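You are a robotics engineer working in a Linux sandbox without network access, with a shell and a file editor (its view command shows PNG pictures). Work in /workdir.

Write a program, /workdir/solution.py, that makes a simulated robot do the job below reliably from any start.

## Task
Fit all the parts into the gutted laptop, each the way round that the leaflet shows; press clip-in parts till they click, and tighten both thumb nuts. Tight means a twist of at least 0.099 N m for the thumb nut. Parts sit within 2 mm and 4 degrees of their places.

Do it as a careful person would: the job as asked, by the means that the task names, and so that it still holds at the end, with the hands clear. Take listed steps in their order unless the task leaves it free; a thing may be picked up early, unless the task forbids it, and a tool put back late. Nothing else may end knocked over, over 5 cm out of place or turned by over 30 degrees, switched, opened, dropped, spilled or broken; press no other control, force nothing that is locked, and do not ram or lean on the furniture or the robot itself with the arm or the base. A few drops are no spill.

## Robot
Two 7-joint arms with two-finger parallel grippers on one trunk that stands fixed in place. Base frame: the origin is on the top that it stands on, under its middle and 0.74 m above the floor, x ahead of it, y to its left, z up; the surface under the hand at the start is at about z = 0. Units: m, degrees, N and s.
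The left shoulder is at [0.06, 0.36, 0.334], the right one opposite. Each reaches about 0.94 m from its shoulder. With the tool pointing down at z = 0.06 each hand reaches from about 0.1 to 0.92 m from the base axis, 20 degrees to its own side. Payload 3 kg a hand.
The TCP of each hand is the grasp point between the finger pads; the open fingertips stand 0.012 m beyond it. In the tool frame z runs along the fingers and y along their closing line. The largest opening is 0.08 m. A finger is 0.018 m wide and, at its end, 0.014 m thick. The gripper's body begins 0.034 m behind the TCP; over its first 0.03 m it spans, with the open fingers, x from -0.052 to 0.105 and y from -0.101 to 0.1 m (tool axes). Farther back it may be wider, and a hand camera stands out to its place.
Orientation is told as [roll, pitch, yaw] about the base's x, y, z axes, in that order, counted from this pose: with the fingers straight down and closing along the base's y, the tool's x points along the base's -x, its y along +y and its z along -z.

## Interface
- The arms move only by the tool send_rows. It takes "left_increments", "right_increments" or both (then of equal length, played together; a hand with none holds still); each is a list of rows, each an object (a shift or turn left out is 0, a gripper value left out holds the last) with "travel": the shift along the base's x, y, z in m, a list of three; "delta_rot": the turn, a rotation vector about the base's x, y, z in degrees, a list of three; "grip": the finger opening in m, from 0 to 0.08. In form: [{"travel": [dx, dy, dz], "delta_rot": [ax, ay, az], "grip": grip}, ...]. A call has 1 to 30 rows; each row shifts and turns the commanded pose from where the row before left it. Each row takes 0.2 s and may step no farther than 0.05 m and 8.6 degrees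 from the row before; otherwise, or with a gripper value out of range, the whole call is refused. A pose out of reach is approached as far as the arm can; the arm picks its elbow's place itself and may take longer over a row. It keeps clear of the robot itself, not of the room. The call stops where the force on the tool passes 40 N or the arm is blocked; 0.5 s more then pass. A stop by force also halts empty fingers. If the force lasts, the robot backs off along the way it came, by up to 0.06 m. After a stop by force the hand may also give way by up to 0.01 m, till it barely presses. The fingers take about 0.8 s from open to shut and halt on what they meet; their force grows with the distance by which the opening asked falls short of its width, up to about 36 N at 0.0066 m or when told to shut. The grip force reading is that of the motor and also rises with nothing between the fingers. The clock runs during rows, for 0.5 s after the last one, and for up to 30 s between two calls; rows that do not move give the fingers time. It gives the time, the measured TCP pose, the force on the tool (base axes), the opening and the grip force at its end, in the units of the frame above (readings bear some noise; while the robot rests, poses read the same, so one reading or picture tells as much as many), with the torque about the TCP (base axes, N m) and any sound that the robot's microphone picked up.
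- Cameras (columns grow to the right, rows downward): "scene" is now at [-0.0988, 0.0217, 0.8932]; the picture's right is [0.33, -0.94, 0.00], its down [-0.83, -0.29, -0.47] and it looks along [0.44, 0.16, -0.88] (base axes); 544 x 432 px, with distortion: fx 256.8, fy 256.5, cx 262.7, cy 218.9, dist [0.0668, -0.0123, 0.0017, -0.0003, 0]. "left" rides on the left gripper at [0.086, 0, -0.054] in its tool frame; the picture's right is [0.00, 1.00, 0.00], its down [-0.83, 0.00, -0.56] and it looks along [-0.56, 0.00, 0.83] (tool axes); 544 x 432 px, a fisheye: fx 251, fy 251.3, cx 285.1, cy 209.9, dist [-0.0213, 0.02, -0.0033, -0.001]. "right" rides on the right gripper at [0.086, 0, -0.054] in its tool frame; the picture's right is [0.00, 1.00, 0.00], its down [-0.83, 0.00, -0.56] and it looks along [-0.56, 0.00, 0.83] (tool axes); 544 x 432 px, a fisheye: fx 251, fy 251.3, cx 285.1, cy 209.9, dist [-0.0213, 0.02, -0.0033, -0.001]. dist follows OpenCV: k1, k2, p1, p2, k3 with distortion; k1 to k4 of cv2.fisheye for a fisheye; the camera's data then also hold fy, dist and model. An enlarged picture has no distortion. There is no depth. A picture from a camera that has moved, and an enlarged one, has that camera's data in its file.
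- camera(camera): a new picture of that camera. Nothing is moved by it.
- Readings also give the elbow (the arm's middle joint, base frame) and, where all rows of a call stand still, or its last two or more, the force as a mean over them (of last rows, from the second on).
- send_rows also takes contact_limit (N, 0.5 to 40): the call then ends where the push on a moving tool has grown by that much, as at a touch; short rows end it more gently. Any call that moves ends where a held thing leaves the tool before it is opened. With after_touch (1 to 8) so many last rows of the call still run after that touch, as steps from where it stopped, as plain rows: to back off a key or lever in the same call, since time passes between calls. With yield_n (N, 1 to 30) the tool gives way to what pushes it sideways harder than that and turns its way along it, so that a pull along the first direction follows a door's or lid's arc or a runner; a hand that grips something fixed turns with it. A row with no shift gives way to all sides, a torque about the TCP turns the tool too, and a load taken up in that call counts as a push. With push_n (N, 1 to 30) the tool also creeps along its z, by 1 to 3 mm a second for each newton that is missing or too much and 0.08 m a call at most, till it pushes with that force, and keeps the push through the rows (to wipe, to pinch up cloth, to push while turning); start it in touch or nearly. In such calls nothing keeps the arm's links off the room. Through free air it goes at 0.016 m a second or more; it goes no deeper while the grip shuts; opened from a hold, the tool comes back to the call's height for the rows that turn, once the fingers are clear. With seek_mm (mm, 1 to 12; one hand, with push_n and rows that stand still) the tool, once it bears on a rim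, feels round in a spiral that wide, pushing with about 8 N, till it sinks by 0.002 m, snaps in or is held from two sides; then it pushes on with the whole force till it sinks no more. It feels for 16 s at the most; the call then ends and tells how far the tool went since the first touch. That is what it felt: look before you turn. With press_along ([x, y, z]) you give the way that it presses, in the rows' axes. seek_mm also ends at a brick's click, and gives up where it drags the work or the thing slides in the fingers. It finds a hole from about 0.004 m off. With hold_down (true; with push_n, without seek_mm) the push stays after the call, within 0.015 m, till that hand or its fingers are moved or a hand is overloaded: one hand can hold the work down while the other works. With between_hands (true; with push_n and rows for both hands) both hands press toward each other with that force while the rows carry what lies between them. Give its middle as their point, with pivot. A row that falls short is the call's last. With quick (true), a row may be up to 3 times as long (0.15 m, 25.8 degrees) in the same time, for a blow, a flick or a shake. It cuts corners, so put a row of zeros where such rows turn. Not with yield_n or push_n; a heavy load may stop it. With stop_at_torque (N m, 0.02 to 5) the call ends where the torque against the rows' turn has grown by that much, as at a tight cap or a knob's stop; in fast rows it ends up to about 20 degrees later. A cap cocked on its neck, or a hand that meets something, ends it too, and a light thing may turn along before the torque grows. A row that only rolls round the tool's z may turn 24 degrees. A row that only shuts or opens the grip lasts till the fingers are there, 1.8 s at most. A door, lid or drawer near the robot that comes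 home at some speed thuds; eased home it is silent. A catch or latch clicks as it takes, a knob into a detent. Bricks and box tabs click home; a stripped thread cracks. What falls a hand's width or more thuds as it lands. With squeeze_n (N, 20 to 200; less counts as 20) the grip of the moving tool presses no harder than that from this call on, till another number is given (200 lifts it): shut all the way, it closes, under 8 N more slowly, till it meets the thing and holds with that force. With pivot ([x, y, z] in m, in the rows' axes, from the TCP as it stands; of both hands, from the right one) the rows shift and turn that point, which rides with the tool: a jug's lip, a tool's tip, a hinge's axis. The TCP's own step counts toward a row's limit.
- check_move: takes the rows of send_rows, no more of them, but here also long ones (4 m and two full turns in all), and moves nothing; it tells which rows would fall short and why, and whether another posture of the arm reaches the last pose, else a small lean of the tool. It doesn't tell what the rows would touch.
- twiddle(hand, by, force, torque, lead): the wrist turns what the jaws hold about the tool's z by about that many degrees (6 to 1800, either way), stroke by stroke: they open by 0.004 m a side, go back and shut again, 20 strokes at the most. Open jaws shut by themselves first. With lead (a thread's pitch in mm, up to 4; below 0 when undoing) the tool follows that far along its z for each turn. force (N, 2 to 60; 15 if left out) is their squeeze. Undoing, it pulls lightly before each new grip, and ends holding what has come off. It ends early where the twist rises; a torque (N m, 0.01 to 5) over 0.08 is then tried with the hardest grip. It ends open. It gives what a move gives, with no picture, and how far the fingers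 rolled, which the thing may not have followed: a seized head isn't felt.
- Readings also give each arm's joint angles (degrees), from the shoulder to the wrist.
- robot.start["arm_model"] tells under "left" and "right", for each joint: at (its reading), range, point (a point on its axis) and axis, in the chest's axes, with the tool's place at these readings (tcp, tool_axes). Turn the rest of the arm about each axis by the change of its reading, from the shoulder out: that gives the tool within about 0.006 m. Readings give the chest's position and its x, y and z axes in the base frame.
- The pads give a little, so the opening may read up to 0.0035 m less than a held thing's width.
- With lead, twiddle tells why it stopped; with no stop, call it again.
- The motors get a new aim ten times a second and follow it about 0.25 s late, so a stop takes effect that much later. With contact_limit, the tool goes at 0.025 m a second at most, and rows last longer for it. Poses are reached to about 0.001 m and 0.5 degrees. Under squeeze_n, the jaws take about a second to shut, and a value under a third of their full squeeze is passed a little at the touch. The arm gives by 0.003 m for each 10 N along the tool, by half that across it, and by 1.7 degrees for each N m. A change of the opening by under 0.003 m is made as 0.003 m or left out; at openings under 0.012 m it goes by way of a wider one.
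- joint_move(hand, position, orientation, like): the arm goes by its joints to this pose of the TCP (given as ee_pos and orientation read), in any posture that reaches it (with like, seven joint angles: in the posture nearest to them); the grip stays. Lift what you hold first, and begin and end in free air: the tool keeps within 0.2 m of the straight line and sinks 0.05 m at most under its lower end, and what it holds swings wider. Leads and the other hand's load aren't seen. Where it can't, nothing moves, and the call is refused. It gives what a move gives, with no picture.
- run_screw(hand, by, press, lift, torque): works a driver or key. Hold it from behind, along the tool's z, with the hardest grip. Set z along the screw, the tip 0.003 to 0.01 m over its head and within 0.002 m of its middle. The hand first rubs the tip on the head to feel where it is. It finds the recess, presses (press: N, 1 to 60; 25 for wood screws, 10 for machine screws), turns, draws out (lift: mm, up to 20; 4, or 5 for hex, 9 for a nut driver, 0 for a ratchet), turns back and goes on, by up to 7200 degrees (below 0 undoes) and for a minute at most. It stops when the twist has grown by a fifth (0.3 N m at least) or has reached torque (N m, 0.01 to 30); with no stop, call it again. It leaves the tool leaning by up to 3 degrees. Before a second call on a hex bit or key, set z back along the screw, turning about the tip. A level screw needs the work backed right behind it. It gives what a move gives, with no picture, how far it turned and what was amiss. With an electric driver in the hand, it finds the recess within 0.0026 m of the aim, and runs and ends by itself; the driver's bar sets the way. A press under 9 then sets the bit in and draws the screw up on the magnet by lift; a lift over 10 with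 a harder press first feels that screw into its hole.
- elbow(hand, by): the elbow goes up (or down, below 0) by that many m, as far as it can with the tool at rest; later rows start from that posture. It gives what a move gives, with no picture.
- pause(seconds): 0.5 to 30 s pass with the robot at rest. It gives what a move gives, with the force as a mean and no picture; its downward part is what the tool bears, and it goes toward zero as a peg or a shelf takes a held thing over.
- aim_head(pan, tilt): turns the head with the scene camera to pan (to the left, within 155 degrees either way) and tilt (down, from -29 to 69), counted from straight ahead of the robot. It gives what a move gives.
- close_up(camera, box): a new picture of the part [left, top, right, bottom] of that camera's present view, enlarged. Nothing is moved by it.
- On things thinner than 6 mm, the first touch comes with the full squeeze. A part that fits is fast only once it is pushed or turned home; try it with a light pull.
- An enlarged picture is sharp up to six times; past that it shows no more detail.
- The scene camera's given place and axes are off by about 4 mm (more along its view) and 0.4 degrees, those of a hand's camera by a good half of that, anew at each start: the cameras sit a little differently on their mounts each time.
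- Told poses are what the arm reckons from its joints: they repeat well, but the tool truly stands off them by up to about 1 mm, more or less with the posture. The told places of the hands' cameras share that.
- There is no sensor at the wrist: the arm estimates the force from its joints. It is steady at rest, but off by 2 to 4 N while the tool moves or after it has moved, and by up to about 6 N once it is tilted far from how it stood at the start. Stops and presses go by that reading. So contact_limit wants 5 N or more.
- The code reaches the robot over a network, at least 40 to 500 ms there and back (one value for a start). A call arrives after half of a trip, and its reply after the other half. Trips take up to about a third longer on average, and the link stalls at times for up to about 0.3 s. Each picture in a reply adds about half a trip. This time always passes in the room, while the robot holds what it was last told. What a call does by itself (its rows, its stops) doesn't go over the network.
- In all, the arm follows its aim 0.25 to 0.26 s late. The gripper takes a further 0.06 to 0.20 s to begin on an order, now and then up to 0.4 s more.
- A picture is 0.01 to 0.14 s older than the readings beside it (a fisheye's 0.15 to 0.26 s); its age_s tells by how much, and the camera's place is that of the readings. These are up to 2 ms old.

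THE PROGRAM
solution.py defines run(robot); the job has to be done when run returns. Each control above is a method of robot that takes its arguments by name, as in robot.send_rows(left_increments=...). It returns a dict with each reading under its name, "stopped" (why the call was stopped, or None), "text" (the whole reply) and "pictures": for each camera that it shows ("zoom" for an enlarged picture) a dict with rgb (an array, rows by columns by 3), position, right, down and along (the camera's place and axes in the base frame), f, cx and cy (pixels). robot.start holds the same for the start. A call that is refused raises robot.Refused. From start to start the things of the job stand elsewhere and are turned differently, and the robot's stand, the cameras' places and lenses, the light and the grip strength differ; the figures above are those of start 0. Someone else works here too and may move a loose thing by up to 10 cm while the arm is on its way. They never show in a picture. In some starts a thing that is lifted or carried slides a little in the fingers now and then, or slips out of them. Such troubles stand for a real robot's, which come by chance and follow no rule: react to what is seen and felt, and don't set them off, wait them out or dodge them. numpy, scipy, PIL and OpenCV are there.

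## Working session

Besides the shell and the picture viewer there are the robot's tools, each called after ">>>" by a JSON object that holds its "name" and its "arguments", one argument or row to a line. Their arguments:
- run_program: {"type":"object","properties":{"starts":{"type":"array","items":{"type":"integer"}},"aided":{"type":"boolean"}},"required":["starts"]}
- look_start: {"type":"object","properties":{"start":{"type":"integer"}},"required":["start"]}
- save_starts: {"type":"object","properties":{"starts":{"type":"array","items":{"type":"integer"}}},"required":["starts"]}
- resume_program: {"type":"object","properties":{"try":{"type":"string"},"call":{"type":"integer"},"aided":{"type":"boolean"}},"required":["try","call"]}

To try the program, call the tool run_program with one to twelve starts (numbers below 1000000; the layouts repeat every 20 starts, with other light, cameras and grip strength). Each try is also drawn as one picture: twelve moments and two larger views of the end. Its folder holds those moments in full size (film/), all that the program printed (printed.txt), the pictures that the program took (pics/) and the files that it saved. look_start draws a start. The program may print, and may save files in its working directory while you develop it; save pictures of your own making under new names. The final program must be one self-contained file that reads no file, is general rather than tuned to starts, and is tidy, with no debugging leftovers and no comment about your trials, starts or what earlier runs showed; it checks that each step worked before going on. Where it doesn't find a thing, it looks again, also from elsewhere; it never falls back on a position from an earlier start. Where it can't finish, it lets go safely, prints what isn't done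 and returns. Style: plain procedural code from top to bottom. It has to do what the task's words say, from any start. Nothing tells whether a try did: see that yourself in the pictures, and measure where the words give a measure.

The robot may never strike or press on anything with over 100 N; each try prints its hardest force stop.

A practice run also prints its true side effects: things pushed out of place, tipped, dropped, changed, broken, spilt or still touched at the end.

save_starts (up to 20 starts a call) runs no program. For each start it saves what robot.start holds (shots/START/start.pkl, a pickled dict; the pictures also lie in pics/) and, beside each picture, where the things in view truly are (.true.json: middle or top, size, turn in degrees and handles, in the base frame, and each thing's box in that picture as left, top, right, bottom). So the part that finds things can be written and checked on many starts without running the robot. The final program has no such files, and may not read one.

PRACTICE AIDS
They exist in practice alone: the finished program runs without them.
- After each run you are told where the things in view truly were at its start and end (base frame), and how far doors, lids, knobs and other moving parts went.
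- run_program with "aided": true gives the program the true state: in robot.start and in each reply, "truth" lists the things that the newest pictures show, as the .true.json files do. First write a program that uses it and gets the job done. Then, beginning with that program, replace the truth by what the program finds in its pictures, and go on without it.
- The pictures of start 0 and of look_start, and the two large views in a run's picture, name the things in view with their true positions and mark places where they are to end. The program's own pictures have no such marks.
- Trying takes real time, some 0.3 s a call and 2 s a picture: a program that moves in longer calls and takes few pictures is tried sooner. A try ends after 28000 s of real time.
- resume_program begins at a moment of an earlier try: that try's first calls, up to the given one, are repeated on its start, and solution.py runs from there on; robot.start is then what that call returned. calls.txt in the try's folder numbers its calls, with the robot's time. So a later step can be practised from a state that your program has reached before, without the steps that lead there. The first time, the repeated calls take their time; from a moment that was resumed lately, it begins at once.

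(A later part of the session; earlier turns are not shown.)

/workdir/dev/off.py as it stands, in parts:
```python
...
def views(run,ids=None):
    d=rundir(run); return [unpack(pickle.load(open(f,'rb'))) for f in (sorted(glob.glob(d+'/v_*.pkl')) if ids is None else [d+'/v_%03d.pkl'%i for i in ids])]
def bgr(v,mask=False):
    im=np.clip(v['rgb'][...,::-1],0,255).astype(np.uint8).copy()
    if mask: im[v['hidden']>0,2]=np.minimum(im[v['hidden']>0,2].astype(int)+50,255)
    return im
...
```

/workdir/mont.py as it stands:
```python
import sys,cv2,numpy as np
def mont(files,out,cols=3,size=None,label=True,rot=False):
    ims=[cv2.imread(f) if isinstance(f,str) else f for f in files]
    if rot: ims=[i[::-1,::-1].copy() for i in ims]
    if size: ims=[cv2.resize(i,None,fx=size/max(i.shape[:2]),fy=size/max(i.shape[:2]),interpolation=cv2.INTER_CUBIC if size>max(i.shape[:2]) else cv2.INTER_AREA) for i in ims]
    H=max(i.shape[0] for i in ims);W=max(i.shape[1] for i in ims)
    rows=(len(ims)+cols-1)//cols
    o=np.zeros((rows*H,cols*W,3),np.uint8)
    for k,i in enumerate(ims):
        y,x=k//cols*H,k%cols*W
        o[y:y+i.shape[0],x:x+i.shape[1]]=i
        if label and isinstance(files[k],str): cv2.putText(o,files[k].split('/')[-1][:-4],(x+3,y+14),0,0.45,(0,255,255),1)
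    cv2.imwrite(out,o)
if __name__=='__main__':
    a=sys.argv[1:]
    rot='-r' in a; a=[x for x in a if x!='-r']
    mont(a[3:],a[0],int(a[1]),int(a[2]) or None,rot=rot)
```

>>> {"name": "run_program", "arguments": {
  "starts": [1,2,3,4,5,6]
}}

```text
start 1: the program ran to its end; ended at 2128 s after 1432 calls; force stops 3, the hardest at 52 N; side effects: none; picture: runs/043_start1/film.png
truly, at the start (base frame, m): gutted laptop middle [0.296, 0.153, 0.009], turned -93.0 degrees; main board middle [0.177, 0.535, 0.018], turned -169.0 degrees; heat sink middle [0.379, 0.459, 0.009], turned -79.0 degrees; cooling fan middle [0.319, 0.701, 0.005], turned -114.0 degrees; port board middle [0.524, -0.017, 0.005], turned 170.0 degrees; laptop speaker middle [0.555, -0.175, 0.005], turned -68.0 degrees; laptop speaker middle [0.359, -0.115, 0.005], turned 141.0 degrees; processor middle [0.145, -0.186, 0.015], turned -66.0 degrees; ram module middle [0.11, -0.121, 0.016], turned -66.0 degrees; ram module middle [0.167, -0.096, 0.016], turned -66.0 degrees; solid state stick middle [0.208, -0.185, 0.016], turned -66.0 degrees; wifi card middle [0.169, -0.241, 0.016], turned -66.0 degrees; coin cell middle [0.233, -0.252, 0.016], turned -66.0 degrees; thumb nut middle [0.384, -0.172, 0.005], turned 27.0 degrees; thumb nut middle [0.446, -0.064, 0.005], turned -48.0 degrees; hinge cover middle [0.443, -0.186, 0.005], turned 112.0 degrees
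truly, at the end (base frame, m): gutted laptop middle [0.294, 0.154, 0.009], turned -93.0 degrees; main board middle [0.327, 0.12, 0.022], turned -93.0 degrees; heat sink middle [0.357, 0.236, 0.019], turned -93.0 degrees; cooling fan middle [0.276, 0.735, 0.005], turned -114.0 degrees; port board middle [0.297, 0.291, 0.017], turned -93.0 degrees; laptop speaker middle [0.216, 0.01, 0.015], turned -93.0 degrees; laptop speaker middle [0.233, 0.305, 0.015], turned -93.0 degrees; ram module middle [0.35, 0.081, 0.02], turned -93.0 degrees; ram module middle [0.3, 0.083, 0.02], turned -93.0 degrees; solid state stick middle [0.29, 0.178, 0.02], turned -93.0 degrees; wifi card middle [0.349, 0.03, 0.02], turned -93.0 degrees; coin cell middle [0.299, 0.032, 0.02], turned -67.0 degrees; thumb nut middle [0.376, 0.185, 0.028], turned 103.0 degrees; thumb nut middle [0.317, 0.189, 0.028], turned 27.0 degrees; hinge cover middle [0.402, 0.204, 0.015], turned 87.0 degrees; hinge cover middle [0.396, 0.091, 0.015], turned -93.0 degrees
Trouble: the cooling fan is not where it was.
Trouble: the left arm was stopped: stopped (left hand): the force on the tool passed its limit at 52 N (the readings are from after the stop); the commanded pose is now the measured one.
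Trouble: no hand can look there.
FAILED 7 cooling fan

start 2: the program ran to its end; ended at 2436 s after 1576 calls; force stops 1, the hardest at 40 N; side effects: none; picture: runs/043_start2/film.png
truly, at the start (base frame, m): gutted laptop middle [0.315, 0.211, 0.009], turned -88.0 degrees; main board middle [0.353, 0.708, 0.017], turned 1.0 degrees; heat sink middle [0.417, 0.508, 0.009], turned -125.0 degrees; port board middle [0.65, -0.04, 0.005], turned 178.0 degrees; laptop speaker middle [0.658, -0.126, 0.005], turned 117.0 degrees; laptop speaker middle [0.503, 0.012, 0.005], turned 105.0 degrees; processor middle [0.247, -0.118, 0.015], turned -91.0 degrees; ram module middle [0.243, -0.044, 0.016], turned -91.0 degrees; ram module middle [0.305, -0.046, 0.016], turned -91.0 degrees; solid state stick middle [0.305, -0.144, 0.016], turned -91.0 degrees; wifi card middle [0.246, -0.178, 0.016], turned -91.0 degrees; coin cell middle [0.299, -0.216, 0.016], turned -91.0 degrees; thumb nut middle [0.132, 0.273, 0.005], turned -169.0 degrees; thumb nut middle [0.513, 0.163, 0.005], turned -116.0 degrees; charging jack middle [0.18, -0.006, 0.006], turned 133.0 degrees; hinge cover middle [0.407, -0.112, 0.005], turned 74.0 degrees
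truly, at the end (base frame, m): gutted laptop middle [0.313, 0.211, 0.009], turned -88.0 degrees; main board middle [0.349, 0.181, 0.022], turned -88.0 degrees; heat sink middle [0.369, 0.3, 0.019], turned -89.0 degrees; cooling fan middle [0.364, 0.335, 0.015], turned -88.0 degrees; port board middle [0.304, 0.348, 0.017], turned -88.0 degrees; laptop speaker middle [0.239, 0.357, 0.015], turned -88.0 degrees; laptop speaker middle [0.248, 0.061, 0.015], turned 92.0 degrees; ram module middle [0.326, 0.142, 0.02], turned -88.0 degrees; ram module middle [0.376, 0.143, 0.02], turned -88.0 degrees; solid state stick middle [0.307, 0.235, 0.02], turned -88.0 degrees; wifi card middle [0.379, 0.092, 0.02], turned -89.0 degrees; coin cell middle [0.329, 0.091, 0.02], turned -90.0 degrees; thumb nut middle [0.132, 0.273, 0.005], turned -169.0 degrees; thumb nut middle [0.393, 0.25, 0.028], turned -119.0 degrees; charging jack middle [0.39, 0.055, 0.016], turned -89.0 degrees; hinge cover middle [0.42, 0.157, 0.015], turned 92.0 degrees
Trouble: the processor does not lie right in its place.
Trouble: the fingers met something on their way to the processor.
Trouble: the fingers met something on their way to the processor.
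FAILED 1 processor
Looking all over the table for the cooling fan.
Trouble: the fingers met something on their way to the thumb nut.
Trouble: the fingers met something on their way to the thumb nut.
Trouble: the fingers met something on their way to the thumb nut.
FAILED 11 thumb nut

start 3: the program ran to its end; ended at 2885 s after 1667 calls; force stops 0; side effects: none; picture: runs/043_start3/film.png
truly, at the start (base frame, m): gutted laptop middle [0.313, 0.307, 0.009], turned -84.0 degrees; main board middle [0.37, 0.798, 0.015], turned -62.0 degrees; heat sink middle [0.399, 0.591, 0.009], turned -76.0 degrees; cooling fan middle [0.395, 0.715, 0.005], turned -86.0 degrees; port board middle [0.19, -0.179, 0.005], turned -180.0 degrees; laptop speaker middle [0.672, 0.173, 0.005], turned 44.0 degrees; laptop speaker middle [0.474, -0.061, 0.005], turned -111.0 degrees; processor middle [0.252, -0.027, 0.015], turned -89.0 degrees; ram module middle [0.244, 0.047, 0.016], turned -89.0 degrees; ram module middle [0.306, 0.048, 0.016], turned -89.0 degrees; solid state stick middle [0.31, -0.05, 0.016], turned -89.0 degrees; wifi card middle [0.253, -0.087, 0.016], turned -89.0 degrees; coin cell middle [0.307, -0.122, 0.016], turned -89.0 degrees; thumb nut middle [0.564, 0.029, 0.005], turned 115.0 degrees; thumb nut middle [0.391, -0.169, 0.005], turned 146.0 degrees; charging jack middle [0.525, 0.044, 0.006], turned -143.0 degrees
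truly, at the end (base frame, m): gutted laptop middle [0.313, 0.308, 0.009], turned -84.0 degrees; main board middle [0.35, 0.28, 0.022], turned -84.0 degrees; heat sink middle [0.361, 0.401, 0.019], turned -84.0 degrees; cooling fan middle [0.353, 0.436, 0.015], turned -84.0 degrees; port board middle [0.292, 0.444, 0.017], turned -84.0 degrees; laptop speaker middle [0.259, 0.154, 0.015], turned -84.0 degrees; laptop speaker middle [0.474, -0.061, 0.005], turned -111.0 degrees; processor middle [0.359, 0.35, 0.019], turned -83.0 degrees; ram module middle [0.33, 0.24, 0.02], turned -84.0 degrees; ram module middle [0.38, 0.245, 0.02], turned -84.0 degrees; solid state stick middle [0.304, 0.332, 0.02], turned -84.0 degrees; wifi card middle [0.388, 0.195, 0.02], turned -84.0 degrees; coin cell middle [0.338, 0.19, 0.02], turned -83.0 degrees; thumb nut middle [0.389, 0.353, 0.028], turned 109.0 degrees; thumb nut middle [0.329, 0.347, 0.028], turned 142.0 degrees; charging jack middle [0.401, 0.159, 0.016], turned -84.0 degrees
Looking all over the table for the cooling fan.
Trouble: the fingers did not close on the hinge cover.
Trouble: the fingers did not close on the hinge cover.
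Trouble: the hinge cover is not where it was.
FAILED 13 hinge cover
Trouble: the battery is not where it was.
Trouble: the right hand has no clear way to its aim.
Trouble: no hand can look there.
FAILED 16 battery
Trouble: the left hand has no clear way to its aim.
Trouble: the left hand has no clear way to its aim.
Trouble: the left hand has no clear way to its aim.
FAILED 17 speaker
Trouble: the speaker does not lie right in its place.
Trouble: the fingers met something on their way to the speaker.
Trouble: the fingers met something on their way to the speaker.
FAILED 18 speaker

start 4: the program ran to its end; ended at 3016 s after 1704 calls; force stops 0; side effects: none; picture: runs/043_start4/film.png
truly, at the start (base frame, m): gutted laptop middle [0.311, 0.165, 0.009], turned -94.0 degrees; main board middle [0.307, 0.627, 0.014], turned -21.0 degrees; heat sink middle [0.41, 0.435, 0.009], turned -90.0 degrees; cooling fan middle [0.569, 0.655, 0.005], turned 179.0 degrees; port board middle [0.564, 0.02, 0.005], turned 19.0 degrees; laptop speaker middle [0.573, -0.117, 0.005], turned -97.0 degrees; laptop speaker middle [0.385, -0.123, 0.005], turned -72.0 degrees; processor middle [0.234, -0.148, 0.015], turned -94.0 degrees; ram module middle [0.233, -0.074, 0.016], turned -94.0 degrees; ram module middle [0.294, -0.078, 0.016], turned -94.0 degrees; solid state stick middle [0.29, -0.176, 0.016], turned -94.0 degrees; wifi card middle [0.23, -0.208, 0.016], turned -94.0 degrees; coin cell middle [0.282, -0.248, 0.016], turned -94.0 degrees; thumb nut middle [0.348, -0.046, 0.005], turned -68.0 degrees; thumb nut middle [0.155, -0.176, 0.005], turned 170.0 degrees; charging jack middle [0.651, -0.182, 0.006], turned 57.0 degrees
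truly, at the end (base frame, m): gutted laptop middle [0.308, 0.166, 0.009], turned -93.0 degrees; main board middle [0.34, 0.132, 0.022], turned -93.0 degrees; heat sink middle [0.371, 0.249, 0.019], turned -94.0 degrees; cooling fan middle [0.37, 0.285, 0.015], turned -93.0 degrees; port board middle [0.311, 0.303, 0.017], turned -94.0 degrees; laptop speaker middle [0.229, 0.022, 0.015], turned -94.0 degrees; laptop speaker middle [0.247, 0.317, 0.015], turned -93.0 degrees; ram module middle [0.314, 0.095, 0.02], turned -93.0 degrees; ram module middle [0.364, 0.092, 0.02], turned -93.0 degrees; solid state stick middle [0.304, 0.19, 0.02], turned -93.0 degrees; wifi card middle [0.363, 0.041, 0.02], turned -93.0 degrees; coin cell middle [0.313, 0.044, 0.02], turned -101.0 degrees; thumb nut middle [0.39, 0.197, 0.028], turned -79.0 degrees; charging jack middle [0.371, 0.003, 0.016], turned -93.0 degrees; hinge cover middle [0.417, 0.216, 0.015], turned 87.0 degrees; hinge cover middle [0.41, 0.102, 0.015], turned -93.0 degrees
Trouble: the processor does not lie right in its place.
Trouble: the fingers met something on their way to the processor.
Looking all over the table for the processor.
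Part of the table is not seen: the left hand has no clear way to its aim
Looking all over the table for the processor.
Part of the table is not seen: the left hand has no clear way to its aim
Trouble: the processor is nowhere to be seen.
FAILED 1 processor
Trouble: the hinge cover has slid too far in the fingers.

start 5: the program crashed; ended at 144 s after 79 calls; force stops 0; side effects: none; picture: runs/043_start5/film.png
truly, at the start (base frame, m): gutted laptop middle [0.359, 0.304, 0.009], turned -89.0 degrees; main board middle [0.268, 0.786, 0.009], turned -8.0 degrees; heat sink middle [0.411, 0.62, 0.009], turned -107.0 degrees; cooling fan middle [0.449, 0.771, 0.005], turned 24.0 degrees; port board middle [0.503, -0.081, 0.005], turned 82.0 degrees; laptop speaker middle [0.569, 0.282, 0.005], turned -108.0 degrees; laptop speaker middle [0.459, -0.183, 0.005], turned 147.0 degrees; processor middle [0.251, -0.015, 0.015], turned -93.0 degrees; ram module middle [0.25, 0.06, 0.016], turned -93.0 degrees; ram module middle [0.312, 0.056, 0.016], turned -93.0 degrees; solid state stick middle [0.308, -0.042, 0.016], turned -93.0 degrees; wifi card middle [0.248, -0.074, 0.016], turned -93.0 degrees; coin cell middle [0.299, -0.114, 0.016], turned -93.0 degrees; thumb nut middle [0.171, 0.015, 0.005], turned -130.0 degrees; thumb nut middle [0.103, 0.054, 0.005], turned 43.0 degrees; charging jack middle [0.273, -0.175, 0.006], turned 55.0 degrees
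truly, at the end (base frame, m): gutted laptop middle [0.277, 0.316, 0.009], turned -89.0 degrees; main board middle [0.268, 0.786, 0.009], turned -8.0 degrees; heat sink middle [0.411, 0.62, 0.009], turned -107.0 degrees; cooling fan middle [0.449, 0.771, 0.005], turned 24.0 degrees; port board middle [0.503, -0.081, 0.005], turned 82.0 degrees; laptop speaker middle [0.569, 0.282, 0.005], turned -108.0 degrees; laptop speaker middle [0.459, -0.183, 0.005], turned 147.0 degrees; processor middle [0.251, -0.015, 0.015], turned -93.0 degrees; ram module middle [0.25, 0.06, 0.016], turned -93.0 degrees; ram module middle [0.312, 0.056, 0.016], turned -93.0 degrees; solid state stick middle [0.308, -0.042, 0.016], turned -93.0 degrees; wifi card middle [0.248, -0.074, 0.016], turned -93.0 degrees; coin cell middle [0.299, -0.114, 0.016], turned -93.0 degrees; thumb nut middle [0.171, 0.015, 0.005], turned -130.0 degrees; thumb nut middle [0.103, 0.054, 0.005], turned 43.0 degrees; charging jack middle [0.273, -0.175, 0.006], turned 55.0 degrees
Traceback (most recent call last):
  File "solution.py", line 4, in run
    whole(robot)
    ~~~~~^^^^^^^
  File "/workdir/dev/wrap.py", line 88, in whole
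    robot=Proxy(robot); m.get_ready(robot); save('ready'); steps(robot,0,b)
                        ~~~~~~~~~~~^^^^^^^
  File "/workdir/dev/main.py", line 1376, in get_ready
    calibrate(robot, hand)
    ~~~~~~~~~^^^^^^^^^^^^^
  File "/workdir/dev/wrap.py", line 45, in g
    try: r=f(*a,**k)
           ~^^^^^^^^
  File "/workdir/dev/main.py", line 1069, in calibrate
    raise Trouble(f"the {hand} camera cannot make out the laptop")
main.Trouble: the right camera cannot make out the laptop

start 6: the program ran to its end; ended at 3232 s after 2150 calls; force stops 3, the hardest at 40 N; side effects: none; picture: runs/043_start6/film.png
truly, at the start (base frame, m): gutted laptop middle [0.331, 0.196, 0.009], turned -90.0 degrees; main board middle [0.375, 0.692, 0.015], turned 93.0 degrees; heat sink middle [0.413, 0.459, 0.009], turned -99.0 degrees; cooling fan middle [0.4, 0.6, 0.005], turned -94.0 degrees; port board middle [0.532, -0.238, 0.005], turned -174.0 degrees; laptop speaker middle [0.42, -0.231, 0.005], turned -46.0 degrees; laptop speaker middle [0.646, -0.005, 0.005], turned 156.0 degrees; processor middle [0.266, -0.12, 0.015], turned -94.0 degrees; ram module middle [0.266, -0.046, 0.016], turned -94.0 degrees; ram module middle [0.327, -0.05, 0.016], turned -94.0 degrees; solid state stick middle [0.323, -0.148, 0.016], turned -94.0 degrees; wifi card middle [0.262, -0.18, 0.016], turned -94.0 degrees; coin cell middle [0.314, -0.22, 0.016], turned -94.0 degrees; thumb nut middle [0.574, 0.012, 0.005], turned -36.0 degrees; thumb nut middle [0.051, -0.222, 0.005], turned 71.0 degrees; charging jack middle [0.643, -0.085, 0.006], turned -124.0 degrees
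truly, at the end (base frame, m): gutted laptop middle [0.332, 0.197, 0.009], turned -90.0 degrees; main board middle [0.366, 0.165, 0.022], turned -90.0 degrees; heat sink middle [0.389, 0.284, 0.019], turned -90.0 degrees; cooling fan middle [0.384, 0.32, 0.015], turned -90.0 degrees; port board middle [0.324, 0.334, 0.017], turned -90.0 degrees; laptop speaker middle [0.42, -0.231, 0.005], turned -46.0 degrees; laptop speaker middle [0.645, -0.006, 0.005], turned 156.0 degrees; processor middle [0.382, 0.233, 0.019], turned -90.0 degrees; ram module middle [0.342, 0.127, 0.02], turned -90.0 degrees; ram module middle [0.392, 0.127, 0.02], turned -90.0 degrees; solid state stick middle [0.326, 0.221, 0.02], turned -90.0 degrees; wifi card middle [0.395, 0.076, 0.02], turned -90.0 degrees; coin cell middle [0.345, 0.076, 0.02], turned -99.0 degrees; thumb nut middle [0.412, 0.234, 0.028], turned -43.0 degrees; thumb nut middle [0.051, -0.222, 0.005], turned 71.0 degrees; charging jack middle [0.405, 0.039, 0.016], turned -90.0 degrees
Trouble: the wifi card has slid too far in the fingers.
Looking all over the table for the cooling fan.
Trouble: the fingers met something on their way to the thumb nut.
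Trouble: the right hand has no clear way to its aim.
Trouble: the right hand has no clear way to its aim.
FAILED 11 thumb nut
Trouble: the hinge cover has slid too far in the fingers.
Trouble: the right arm was stopped: stopped (right hand): the held thing left the tool; the commanded pose is now the measured one.
Looking all over the table for the hard disk.
Looking all over the table for the hard disk.
Trouble: the hard disk is nowhere to be seen.
Looking all over the table for the hard disk.
Looking all over the table for the hard disk.
Trouble: the hard disk is nowhere to be seen.
FAILED 15 hard disk
Trouble: the right hand has no clear way to its aim.
Trouble: the right hand has no clear way to its aim.
Trouble: the right hand has no clear way to its aim.
FAILED 17 speaker
Trouble: the speaker does not go into its place.
Trouble: the speaker does not go into its place.
Trouble: the speaker does not go into its place.
FAILED 18 speaker
```

```bash
cd /workdir; cat > st.sh <<'EOF'
# st.sh run_start step [pattern]: the log of one step
d=/workdir/runs/$1; awk -v s="$2" '$3=="STEP"{on=($4==s)} on' $d/log.txt | grep -E "${3:- <|heard|STOP|REFUSED|STEP|FAILED|picture}" | sed 's/np.float64//g; s/-0\.0\b/0/g; s/\b0\.0\b/0/g; s/(\[0, 0, 0\], \[0, 0, 0\])//; s/, \[0, 0, 0\])/)/; s/ t [0-9.]* / /; s/  */ /g; s/^ *\([0-9]*\) [0-9]* /\1 /; s/ [0-9.]*s / /' | cut -c1-${W:-200}
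EOF
sh st.sh 043_start1 7 ' <|heard|STOP|REFUSED|STEP|FAILED|picture|fit |join'
```

```text
600 STEP 7 cooling fan
602 join l 3.0 (309.6 691.2 200.2) [-0.2, -0.1, 53.1] F [1.6, -0.3, 0.3] gap 0 gf 23.2 
603 picture 112 left [0.32 0.704 0.001] 0.16
603 fit settle v 112 (318.17 701.96 -0.07 | 0.06 0.13 -113.85) d (-0.06 0.02 -0.12 | 0.07 0.11 -0.02) ±(0.39 0.20 0.82 | 1.06 0.72 0.36) share 0.97
603 fit settle v 112 (318.22 702.03 -0.32 | 0.00 0.01 -113.85) d (0.04 -0.01 0.08 | 0.00 0.01 0.01) ±(0.15 0.10 0.31 | 0.15 0.15 0.29) share 0.97
603 <locate ('cooling fan', '(318.22 702.03 -0.32 | 0.00 0.01 -113.85)')
603 <best_plan ((2.1), 'left', -114, '(0.00 -0.00 17.20 | 180.00 0.00 -0.00)', True)
604 join l 1.0 (318.4 701.6 79.7) [0, -0.2, 66.1] F [-1.1, 1.1, 0.9] gap 0 gf 23.2 
606 picture 113 left [0.319 0.702 0.009] 0.056162746525025384
606 fit settle v 113 (318.77 701.88 0.02 | 0.08 0.13 -113.71) d (-0.09 0.56 0.34 | 0.07 0.12 0.14) ±(0.17 0.06 0.22 | 0.34 0.24 0.19) share 0.97
606 fit settle v 113 (318.78 701.93 -0.07 | 0.00 0.06 -113.69) d (0.23 0.01 0.33 | 0.00 0.06 0.02) ±(0.12 0.05 0.16 | 0.14 0.13 0.16) share 0.97
607 join l 1.0 (318.8 701.8 70.1) [0, -0.2, 66.1] F [-1.2, -0.1, 1.0] gap 0.0795 gf 0 
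610 picture 114 left [0.319 0.702 0.009] 0.056162746525025384
610 fit pick v 114 (318.76 701.93 -0.07 | 0.01 0.06 -113.68) d (0.00 -0.02 0.00 | 0.00 0.00 0.00) ±(0.25 0.20 0.23 | 0.15 0.13 0.17) share 0.03
610 <pick TROUBLE the cooling fan is not where it was
610 <fit_part TROUBLE the cooling fan is not where it was
611 <recover 
612 join l 0 (308.2 688.7 199.8) [0.2, -0.2, 53.0] F [-0.1, 0.4, -1.5] gap 0.0795 gf 0.1 
613 picture 115 left [0.318 0.702 0. ] 0.16
613 fit settle v 115 (275.96 735.55 -0.19 | -0.09 0.05 -114.06) d (-0.03 -0.02 -0.06 | -0.07 0.04 -0.00) ±(0.45 0.21 0.85 | 0.91 0.64 0.36) share 0.97
613 fit settle v 115 (275.97 735.61 -0.35 | -0.00 0.01 -114.08) d (0.03 0.00 0.05 | -0.00 0.01 -0.01) ±(0.16 0.10 0.31 | 0.15 0.14 0.29) share 0.97
613 <locate ('cooling fan', '(275.97 735.61 -0.35 | -0.00 0.01 -114.08)')
613 <best_plan None
613 <best_plan ((5.2), 'left', -114, '(26.69 -0.00 16.10 | 180.00 15.00 -0.00)', False)
614 join l 3.0 (386.3 -183.0 359.9) [0.2, 0.1, -59.1] F [0, 1.2, -0.4] gap 0.0795 gf 0.1 
615 picture 116 left [ 0.38 -0.172 0. ] 0.3
615 <best_plan ((1.9), 'left', 0, '(-0.00 0.00 17.20 | 180.00 0.00 180.00)', True)
615 <clear_place (326.00 -226.59 -0.40 | 0.00 0.00 0.00)
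616 join l 2.0 (633.8 353.7 233.4) [0.1, -7.6, 2.2] F [1.1, -12.6, 24.5] gap 0.0801 gf 2.2 
617 join l 25.0 (631.1 380.7 233.2) [1.0, -7.9, 4.6] F [0, 0.3, 1.4] gap 0.0795 gf 0 STOP stopped (left hand): the force on the tool passed its limit at 52 N (the readings are from after the stop); th
617 <pick TROUBLE the left arm was stopped: stopped (left hand): the force on the tool passed its limit at 52 N (the readings are from after the stop); the commanded pose is now the measured one
617 <fit_part TROUBLE the left arm was stopped: stopped (left hand): the force on the tool passed its limit at 52 N (the readings are from after the stop); the commanded pose is now the measured one
617 <recover 
618 join l 60.0 (604.4 453.8 233.5) [0.7, -7.0, 16.5] F [1.1, -5.0, 1.9] gap 0.08 gf 2.0 STOP stopped (left hand): the force on the tool passed its limit at 40 N (the readings are from after the stop)
619 join l 0 (521.4 401.6 439.8) [0, -3.7, -14.1] F [-0.3, -0.2, -1.6] gap 0.0795 gf 0.1 stops so far: 2, the hardest at 52 N
620 join l 1.0 (296.7 360.1 646.4) [0, -0.1, -45.2] F [0.1, 0.5, -0.8] gap 0.0795 gf 0 stops so far: 2, the hardest at 52 N
620 <locate TROUBLE no hand can look there
620 <fit_part TROUBLE no hand can look there
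620 FAILED 7 cooling fan
620 <recover 
```

View /workdir/runs/043_start1/film.png

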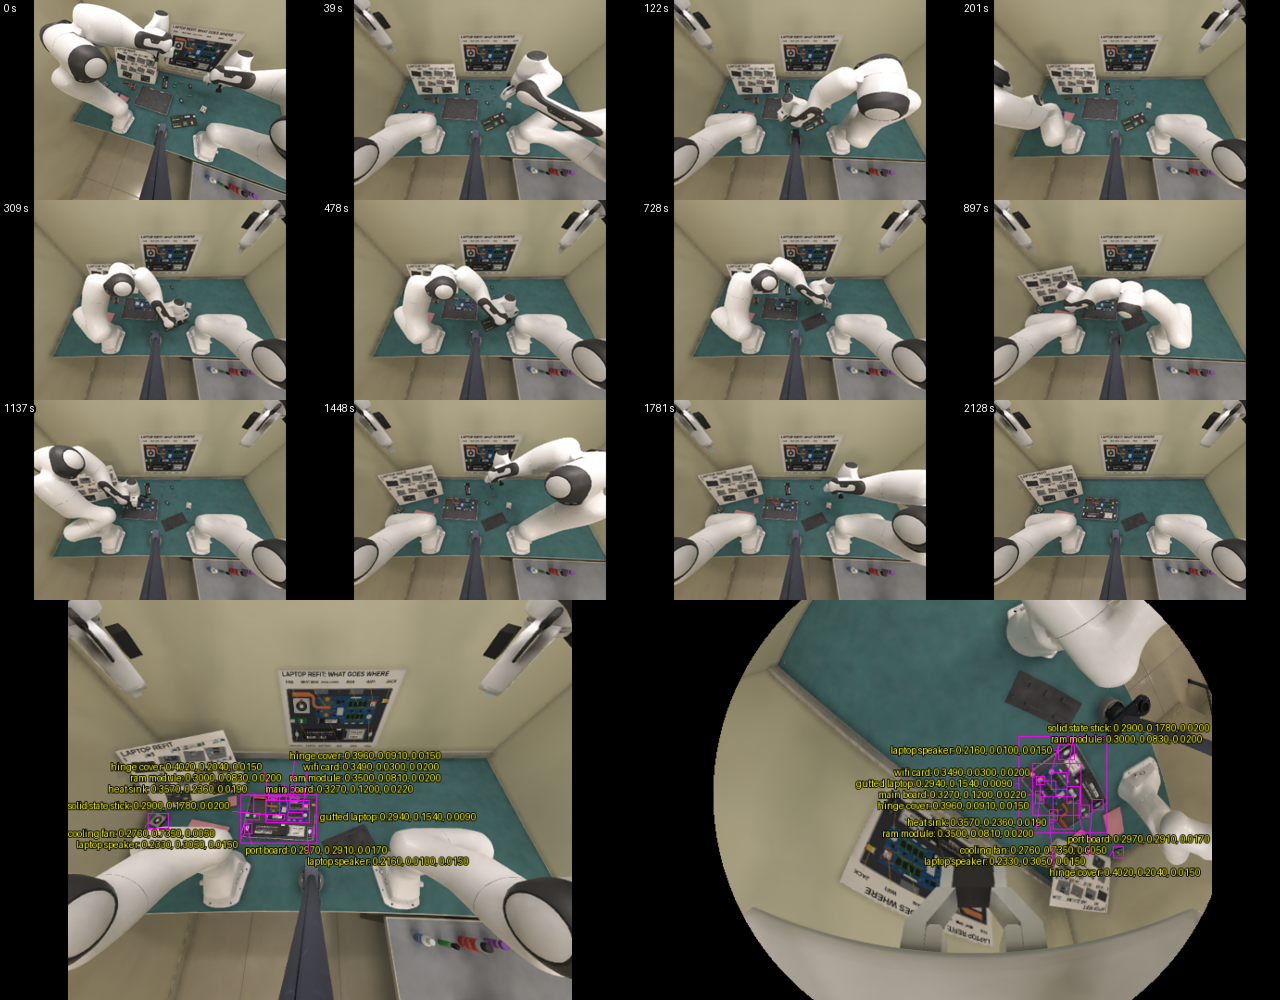

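```bash
cd /workdir; for k in 1 2 3 4 5 6; do grep -h "find_leaflet\|<calibrate" runs/043_start$k/log.txt | cut -c1-220; done; cat dev/off.py; grep -n -i -A12 leaflet shots/1/pics/000_scene.true.json | head -40
```

```text
  45    25 <find_leaflet 2.4s (np.float64(0.7092875669415686), '(471.32 407.66 0.00 | 0.00 0.00 -88.00)')
  73   149 <calibrate 23.8s ('right', '(-0.05 -0.17 -1.52 | 0.04 -0.23 -0.14)', '(295.42 152.78 -0.80 | 0.00 0.00 -93.34)')
 107   171 <calibrate 22.0s ('left', '(-1.31 -2.00 0.19 | 0.06 -0.02 -0.26)', '(295.85 153.62 -0.40 | 0.00 0.00 -93.17)')
  45    29 <find_leaflet 5.9s (np.float64(0.8258461905111022), '(525.00 431.00 0.00 | 0.00 0.00 -90.00)')
  74   152 <calibrate 24.2s ('right', '(0.10 1.38 -2.69 | -0.13 -0.26 0.00)', '(314.54 211.33 -0.60 | 0.00 0.00 -88.32)')
 101   168 <calibrate 16.3s ('left', '(1.13 -1.86 -2.89 | -0.23 -0.42 0.11)', '(315.34 211.39 -0.80 | 0.00 0.00 -88.61)')
  45    33 <find_leaflet 6.3s (np.float64(0.6991605526105333), '(514.32 575.24 0.00 | 0.00 0.00 -86.00)')
  76   148 <calibrate 25.2s ('right', '(-1.65 0.33 -0.61 | -0.06 -0.06 -0.14)', '(312.63 307.94 -0.20 | 0.00 0.00 -83.55)')
 107   168 <calibrate 20.2s ('left', '(0.79 -0.06 -0.12 | 0.00 -0.11 0.24)', '(313.20 307.50 -0.20 | 0.00 0.00 -83.80)')
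  49    31 <find_leaflet 4.5s (np.float64(0.7045695826357562), '(485.68 383.67 0.00 | 0.00 0.00 -92.00)')
  77   143 <calibrate 23.8s ('right', '(1.15 -0.63 1.14 | -0.17 0.02 -0.09)', '(310.43 163.93 -1.00 | 0.00 0.00 -93.60)')
 111   167 <calibrate 23.4s ('left', '(2.79 -1.20 -0.81 | -0.04 -0.11 -0.03)', '(310.81 165.39 -0.70 | 0.00 0.00 -93.71)')
  48    29 <find_leaflet 3.9s (np.float64(0.745449202153387), '(515.23 567.82 0.00 | 0.00 0.00 -88.00)')
  79   156 <calibrate TROUBLE the right camera cannot make out the laptop
  44    24 <find_leaflet 2.1s (np.float64(0.6377524180850996), '(516.29 462.07 0.00 | 0.00 0.00 -87.00)')
  73   150 <calibrate 23.3s ('right', '(0.23 -1.87 0.15 | -0.25 -0.06 0.01)', '(331.04 194.85 -0.90 | 0.00 0.00 -89.79)')
 106   171 <calibrate 21.5s ('left', '(-2.07 1.15 4.40 | 0.04 0.29 0.03)', '(331.42 195.84 -0.40 | 0.00 0.00 -89.53)')
import sys,glob,pickle,json,time; sys.path[:0]=['/workdir/dev','/workdir']
import main as m
from main import *
from mont import mont
np.set_printoptions(suppress=True,linewidth=200)
def unpack(d):
    d=dict(d); d['rgb']=cv2.imdecode(d.pop('jpg'),1)[...,::-1].astype(np.float32)/0.85; d['hidden']=cv2.imdecode(d.pop('hid'),0); return d
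def rundir(run): return sorted(glob.glob(f'/workdir/runs/{run}'))[-1]
def views(run,ids=None):
    d=rundir(run); return [unpack(pickle.load(open(f,'rb'))) for f in (sorted(glob.glob(d+'/v_*.pkl')) if ids is None else [d+'/v_%03d.pkl'%i for i in ids])]
def bgr(v,mask=False):
    im=np.clip(v['rgb'][...,::-1],0,255).astype(np.uint8).copy()
    if mask: im[v['hidden']>0,2]=np.minimum(im[v['hidden']>0,2].astype(int)+50,255)
    return im
def ps(p):
    e=Rotation.from_matrix(p[:3,:3]).as_euler('xyz',degrees=True); return '(%.2f %.2f %.2f | %.2f %.2f %.2f)'%(*(p[:3,3]*1e3),*e)
NAMES={'gutted laptop':'laptop','laptop speaker':'speaker','slim hard disk':'hard disk','flat battery pack':'battery'}
def truth(k):
    out=[]
    for f in glob.glob(f'/workdir/shots/{k}/pics/*.true.json'):
        for t in json.load(open(f))['things']:
            n=NAMES.get(t['name'],t['name']); p=flat(*t['centre'][:2],t['foot_top_z'][0],t['yaw'])
            if n=='heat sink': p=p@flat(.0505,-.008,0)
            if not any(a==n and apart(b,p)<0.003 for a,b in out): out.append((n,p))
    return out
def setup(run,ids=None):
    r,a,n=pickle.load(open(rundir(run)+'/state.pkl','rb')); room.clear(); room.update(r); arms.update(a); now.update(n)
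    room['views']=V=views(run,ids)
    for v in V: v['maps']={}
    return V
def overlay(model,pose,v,col=(255,0,255),im=None):
    pts=visible_edges(model,edge_points(model),pose,v)[0]; im=bgr(v,1) if im is None else im
    for p in project(v,carry(pose,pts)): cv2.circle(im,tuple((p*16).astype(int)),8,col,-1,cv2.LINE_AA,4)
    return im
CARDS=('processor','solid state stick','wifi card','ram module','coin cell')
COUNT={'ram module':2,'speaker':2,'hinge cover':2,'thumb nut':2}
def ck(path):
    r,a,n,l,c=pickle.load(open('/workdir/runs/'+path+'.pkl','rb')); room.update(r); arms.update(a); now.update(n); laptop.update(l)
def seat_of(n): return flat(*np.array(STEPS[n][1:])*MM)
```

```bash
cd /workdir; sh st.sh 043_start2 1 ' <|heard|STOP|REFUSED|STEP|FAILED|fit (check_load|inspect|pick)' | cut -c1-170; echo; sh st.sh 043_start4 1 ' <|heard|STOP|REFUSED|STEP|FAILED|fit (check_load|inspect|pick)' | cut -c1-170
```

```text
174 STEP 1 processor
177 <locate ('processor', '(248.31 -118.27 13.18 | -0.00 0.00 -91.23)')
177 <best_plan ((1.7), 'left', -91, '(-0.00 -0.00 11.50 | 180.00 0.00 -90.00)', True)
184 fit pick v 41 (248.07 -117.79 13.29 | 0.03 0.01 -91.72) d (0.06 0.00 0.14 | 0.03 0.01 -0.01) ±(0.05 0.16 0.15 | 0.13 0.15 0.17) share 0.72
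196 fit check_load v 42 (248.70 -118.36 58.78 | 0.04 -0.43 -91.41) d (0.36 0.13 0.19 | 0.01 -0.45 0.21) ±(0.07 0.11 0.09 | 0.15 0.31 0.29) share 0.77
196 fit check_load v 42 (248.60 -118.41 58.87 | 0.03 -0.89 -91.70) d (0.42 0.04 0.28 | -0.01 -0.91 -0.09) ±(0.08 0.17 0.13 | 0.16 0.48 0.51) share 0.78
196 fit check_load v 42 (248.51 -118.41 58.95 | -0.02 -0.86 -91.66) d (0.42 -0.04 0.36 | -0.05 -0.87 -0.04) ±(0.08 0.44 0.33 | 0.27 0.50 0.54) share 0.78
196 <pick (-0.19 -0.07 -0.48 | 0.43 -0.04 -0.29)
198 fit check_load v 43 (364.52 248.89 58.85 | 0.10 -0.50 -88.78) d (0.22 0.13 0.16 | -0.03 -0.51 0.24) ±(0.07 0.11 0.09 | 0.14 0.29 0.29) share 0.89
198 fit check_load v 43 (364.45 248.87 58.91 | 0.08 -0.80 -88.92) d (0.25 0.06 0.22 | -0.05 -0.81 0.10) ±(0.07 0.17 0.13 | 0.15 0.47 0.50) share 0.90
198 fit check_load v 43 (364.62 248.87 58.79 | 0.17 -0.87 -89.02) d (0.25 0.24 0.10 | 0.04 -0.88 -0.00) ±(0.07 0.41 0.31 | 0.25 0.48 0.51) share 0.90
203 fit check_load v 45 (363.96 247.83 39.66 | 0.15 -0.35 -88.79) d (0.38 0.17 0.27 | 0.02 -0.36 0.22) ±(0.07 0.11 0.09 | 0.15 0.31 0.30) share 0.86
203 fit check_load v 45 (363.83 247.77 39.81 | 0.22 -0.94 -89.15) d (0.44 0.04 0.42 | 0.08 -0.96 -0.13) ±(0.08 0.17 0.13 | 0.16 0.50 0.51) share 0.91
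203 fit check_load v 45 (363.68 247.77 39.93 | 0.16 -0.94 -89.13) d (0.44 -0.10 0.54 | 0.03 -0.96 -0.12) ±(0.07 0.40 0.31 | 0.25 0.50 0.52) share 0.91
209 fit check_load v 47 (364.40 248.54 27.95 | 0.27 -0.32 -88.77) d (0.57 0.01 0.06 | 0.14 -0.34 0.24) ±(0.07 0.11 0.09 | 0.16 0.32 0.29) share 0.86
209 fit check_load v 47 (364.36 248.48 28.00 | 0.31 -0.71 -88.96) d (0.63 -0.03 0.11 | 0.18 -0.72 0.05) ±(0.08 0.17 0.13 | 0.18 0.54 0.52) share 0.86
209 fit check_load v 47 (364.17 248.48 28.15 | 0.25 -0.68 -88.93) d (0.63 -0.22 0.26 | 0.12 -0.69 0.09) ±(0.07 0.40 0.30 | 0.27 0.54 0.52) share 0.86
220 <set_in 0.9
227 fit inspect v 50 (364.45 249.18 18.73 | 0.63 -0.17 -88.31) d (-0.41 0.82 0.40 | 0.70 -0.03 0.38) ±(0.09 0.11 0.44 | 0.96 1.26 0.45) share 0.41
227 <inspect TROUBLE the processor does not lie right in its place
227 <fit_part TROUBLE the processor does not lie right in its place
227 <recover 
229 <locate ('processor', '(365.15 248.24 13.30 | 0.01 -0.01 -89.92)')
229 <best_plan ((1.0), 'right', -90, '(0.00 0.00 11.50 | 180.00 0.00 90.00)', True)
241 fit pick v 53 (364.77 248.89 19.83 | 0.70 0.41 -89.23) d (-0.13 0.24 -0.75 | -0.89 0.61 -0.07) ±(0.08 0.22 0.23 | 0.27 0.40 0.20) share 0.74
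247 <pick TROUBLE the fingers met something on their way to the processor
247 <fit_part TROUBLE the fingers met something on their way to the processor
248 <recover 
254 <locate ('processor', '(364.85 247.80 13.29 | 0.01 -0.00 -90.50)')
254 <best_plan ((0.5), 'right', -90, '(0.00 0.00 11.50 | 180.00 0.00 90.00)', True)
265 fit pick v 56 (364.42 248.36 19.59 | 0.59 0.50 -89.28) d (-0.27 0.31 -0.84 | -1.17 0.34 -0.03) ±(0.08 0.22 0.23 | 0.27 0.41 0.20) share 0.70
271 <pick TROUBLE the fingers met something on their way to the processor
271 <fit_part TROUBLE the fingers met something on their way to the processor
271 FAILED 1 processor
272 <recover 

182 STEP 1 processor
185 <locate ('processor', '(233.91 -147.91 13.30 | -0.00 -0.00 -93.48)')
185 <best_plan ((1.3), 'left', -93, '(-0.00 -0.00 11.50 | 180.00 0.00 -90.00)', True)
194 fit pick v 42 (234.00 -147.84 13.50 | -0.02 0.00 -93.76) d (-0.23 0.19 0.17 | -0.02 0.00 0.01) ±(0.05 0.16 0.16 | 0.13 0.15 0.17) share 0.71
205 fit check_load v 43 (233.68 -147.55 58.34 | -0.01 0.77 -94.15) d (0.01 0.10 0.14 | 0.11 0.77 -0.38) ±(0.18 0.12 0.09 | 0.16 0.32 0.34) share 0.55
205 fit check_load v 43 (233.64 -146.94 58.46 | -0.03 1.53 -93.77) d (-0.60 0.02 0.26 | 0.09 1.52 -0.00) ±(0.07 0.17 0.13 | 0.16 0.38 0.37) share 0.76
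205 fit check_load v 43 (233.54 -146.93 58.54 | -0.07 1.56 -93.73) d (-0.60 -0.08 0.34 | 0.05 1.55 0.03) ±(0.07 0.40 0.30 | 0.25 0.40 0.39) share 0.76
205 <pick (0.10 0.45 -0.35 | -1.43 -0.07 0.07)
207 fit check_load v 44 (363.23 197.95 58.96 | 0.05 1.71 -93.73) d (0.10 -0.00 0.01 | 0.08 0.18 0.03) ±(0.07 0.11 0.09 | 0.17 0.30 0.28) share 0.70
207 fit check_load v 44 (363.23 197.96 59.00 | 0.15 2.11 -93.53) d (0.10 -0.01 0.04 | 0.17 0.59 0.24) ±(0.07 0.17 0.13 | 0.20 0.43 0.39) share 0.71
207 fit check_load v 44 (363.24 197.96 58.99 | 0.28 2.27 -93.50) d (0.10 0.01 0.04 | 0.29 0.74 0.27) ±(0.08 0.38 0.29 | 0.28 0.45 0.41) share 0.71
212 fit check_load v 46 (363.25 198.34 39.17 | 0.06 1.48 -93.75) d (0.02 -0.01 0.01 | -0.02 -0.05 0.01) ±(0.08 0.11 0.09 | 0.14 0.30 0.30) share 0.81
212 fit check_load v 46 (363.23 198.34 39.19 | 0.05 1.41 -93.81) d (0.02 -0.03 0.03 | -0.03 -0.11 -0.05) ±(0.08 0.17 0.14 | 0.16 0.51 0.54) share 0.81
212 fit check_load v 46 (362.78 198.39 39.54 | -0.20 1.52 -93.68) d (-0.01 -0.48 0.38 | -0.27 -0.00 0.08) ±(0.08 0.43 0.33 | 0.27 0.49 0.50) share 0.81
218 fit check_load v 48 (363.23 198.44 27.98 | 0.02 1.60 -93.74) d (0.11 -0.00 0.02 | 0.05 0.07 0.03) ±(0.07 0.11 0.09 | 0.16 0.31 0.28) share 0.79
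218 fit check_load v 48 (363.22 198.45 28.00 | 0.04 1.75 -93.63) d (0.11 -0.02 0.05 | 0.07 0.23 0.14) ±(0.08 0.17 0.13 | 0.19 0.50 0.47) share 0.79
218 fit check_load v 48 (363.12 198.46 28.08 | 0.01 1.77 -93.63) d (0.11 -0.12 0.12 | 0.03 0.24 0.14) ±(0.08 0.39 0.30 | 0.27 0.49 0.44) share 0.79
229 <set_in 0.8
236 fit inspect v 51 (362.32 198.34 18.50 | 0.36 -0.18 -93.68) d (-0.24 -0.10 0.15 | 0.43 -0.16 0.00) ±(0.06 0.07 0.38 | 1.18 1.23 0.23) share 0.36
236 <inspect TROUBLE the processor does not lie right in its place
236 <fit_part TROUBLE the processor does not lie right in its place
236 <recover 
238 <locate ('processor', '(363.01 197.26 13.39 | 0.00 -0.00 -95.52)')
238 <best_plan ((1.0), 'right', -96, '(0.00 0.00 11.50 | 180.00 0.00 90.00)', True)
250 fit pick v 54 (363.19 196.38 19.55 | 0.58 0.45 -93.94) d (-0.21 0.25 -0.67 | -1.18 0.23 -0.06) ±(0.08 0.21 0.21 | 0.25 0.39 0.20) share 0.72
256 <pick TROUBLE the fingers met something on their way to the processor
256 <fit_part TROUBLE the fingers met something on their way to the processor
257 <recover 
381 <locate TROUBLE the processor is nowhere to be seen
381 <fit_part TROUBLE the processor is nowhere to be seen
381 FAILED 1 processor
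381 <recover 
```

```bash
cd /workdir; python - <<'EOF'
exec(open('dev/off.py').read())
ims=[]
for run,ids in (('043_start2',[47,50,53]),('043_start4',[48,51,54])):
    for v in views(run,ids): ims.append(cv2.resize(bgr(v),(480,480)))
cv2.imwrite('/tmp/a.png',np.vstack([np.hstack(ims[:3]),np.hstack(ims[3:])]))
EOF
for k in 1 2 3 4 6; do grep -h "fit inspect" runs/043_start$k/log.txt | awk '{printf "%s ", $NF}'; echo; done
```

```text
0.84 0.72 0.75 0.90 0.62 0.65 0.94 0.72 0.82 0.99 0.99 0.54 0.48 0.89 0.72 0.59 0.61 0.65 
0.84 0.41 0.84 0.93 0.64 0.66 0.96 0.97 0.70 0.73 0.87 0.54 0.58 0.93 0.76 0.51 0.54 0.66 
0.80 0.52 0.86 0.87 0.70 0.70 0.89 0.95 0.69 0.81 0.99 0.99 0.62 0.97 0.84 0.59 0.44 
0.83 0.36 0.84 0.92 0.67 0.68 0.98 0.95 0.83 0.72 0.99 0.99 0.56 0.62 0.93 0.78 0.70 0.68 0.69 
0.86 0.60 0.86 0.85 0.70 0.71 0.98 0.99 0.79 0.75 1.00 0.59 0.61 0.98 0.62 
```

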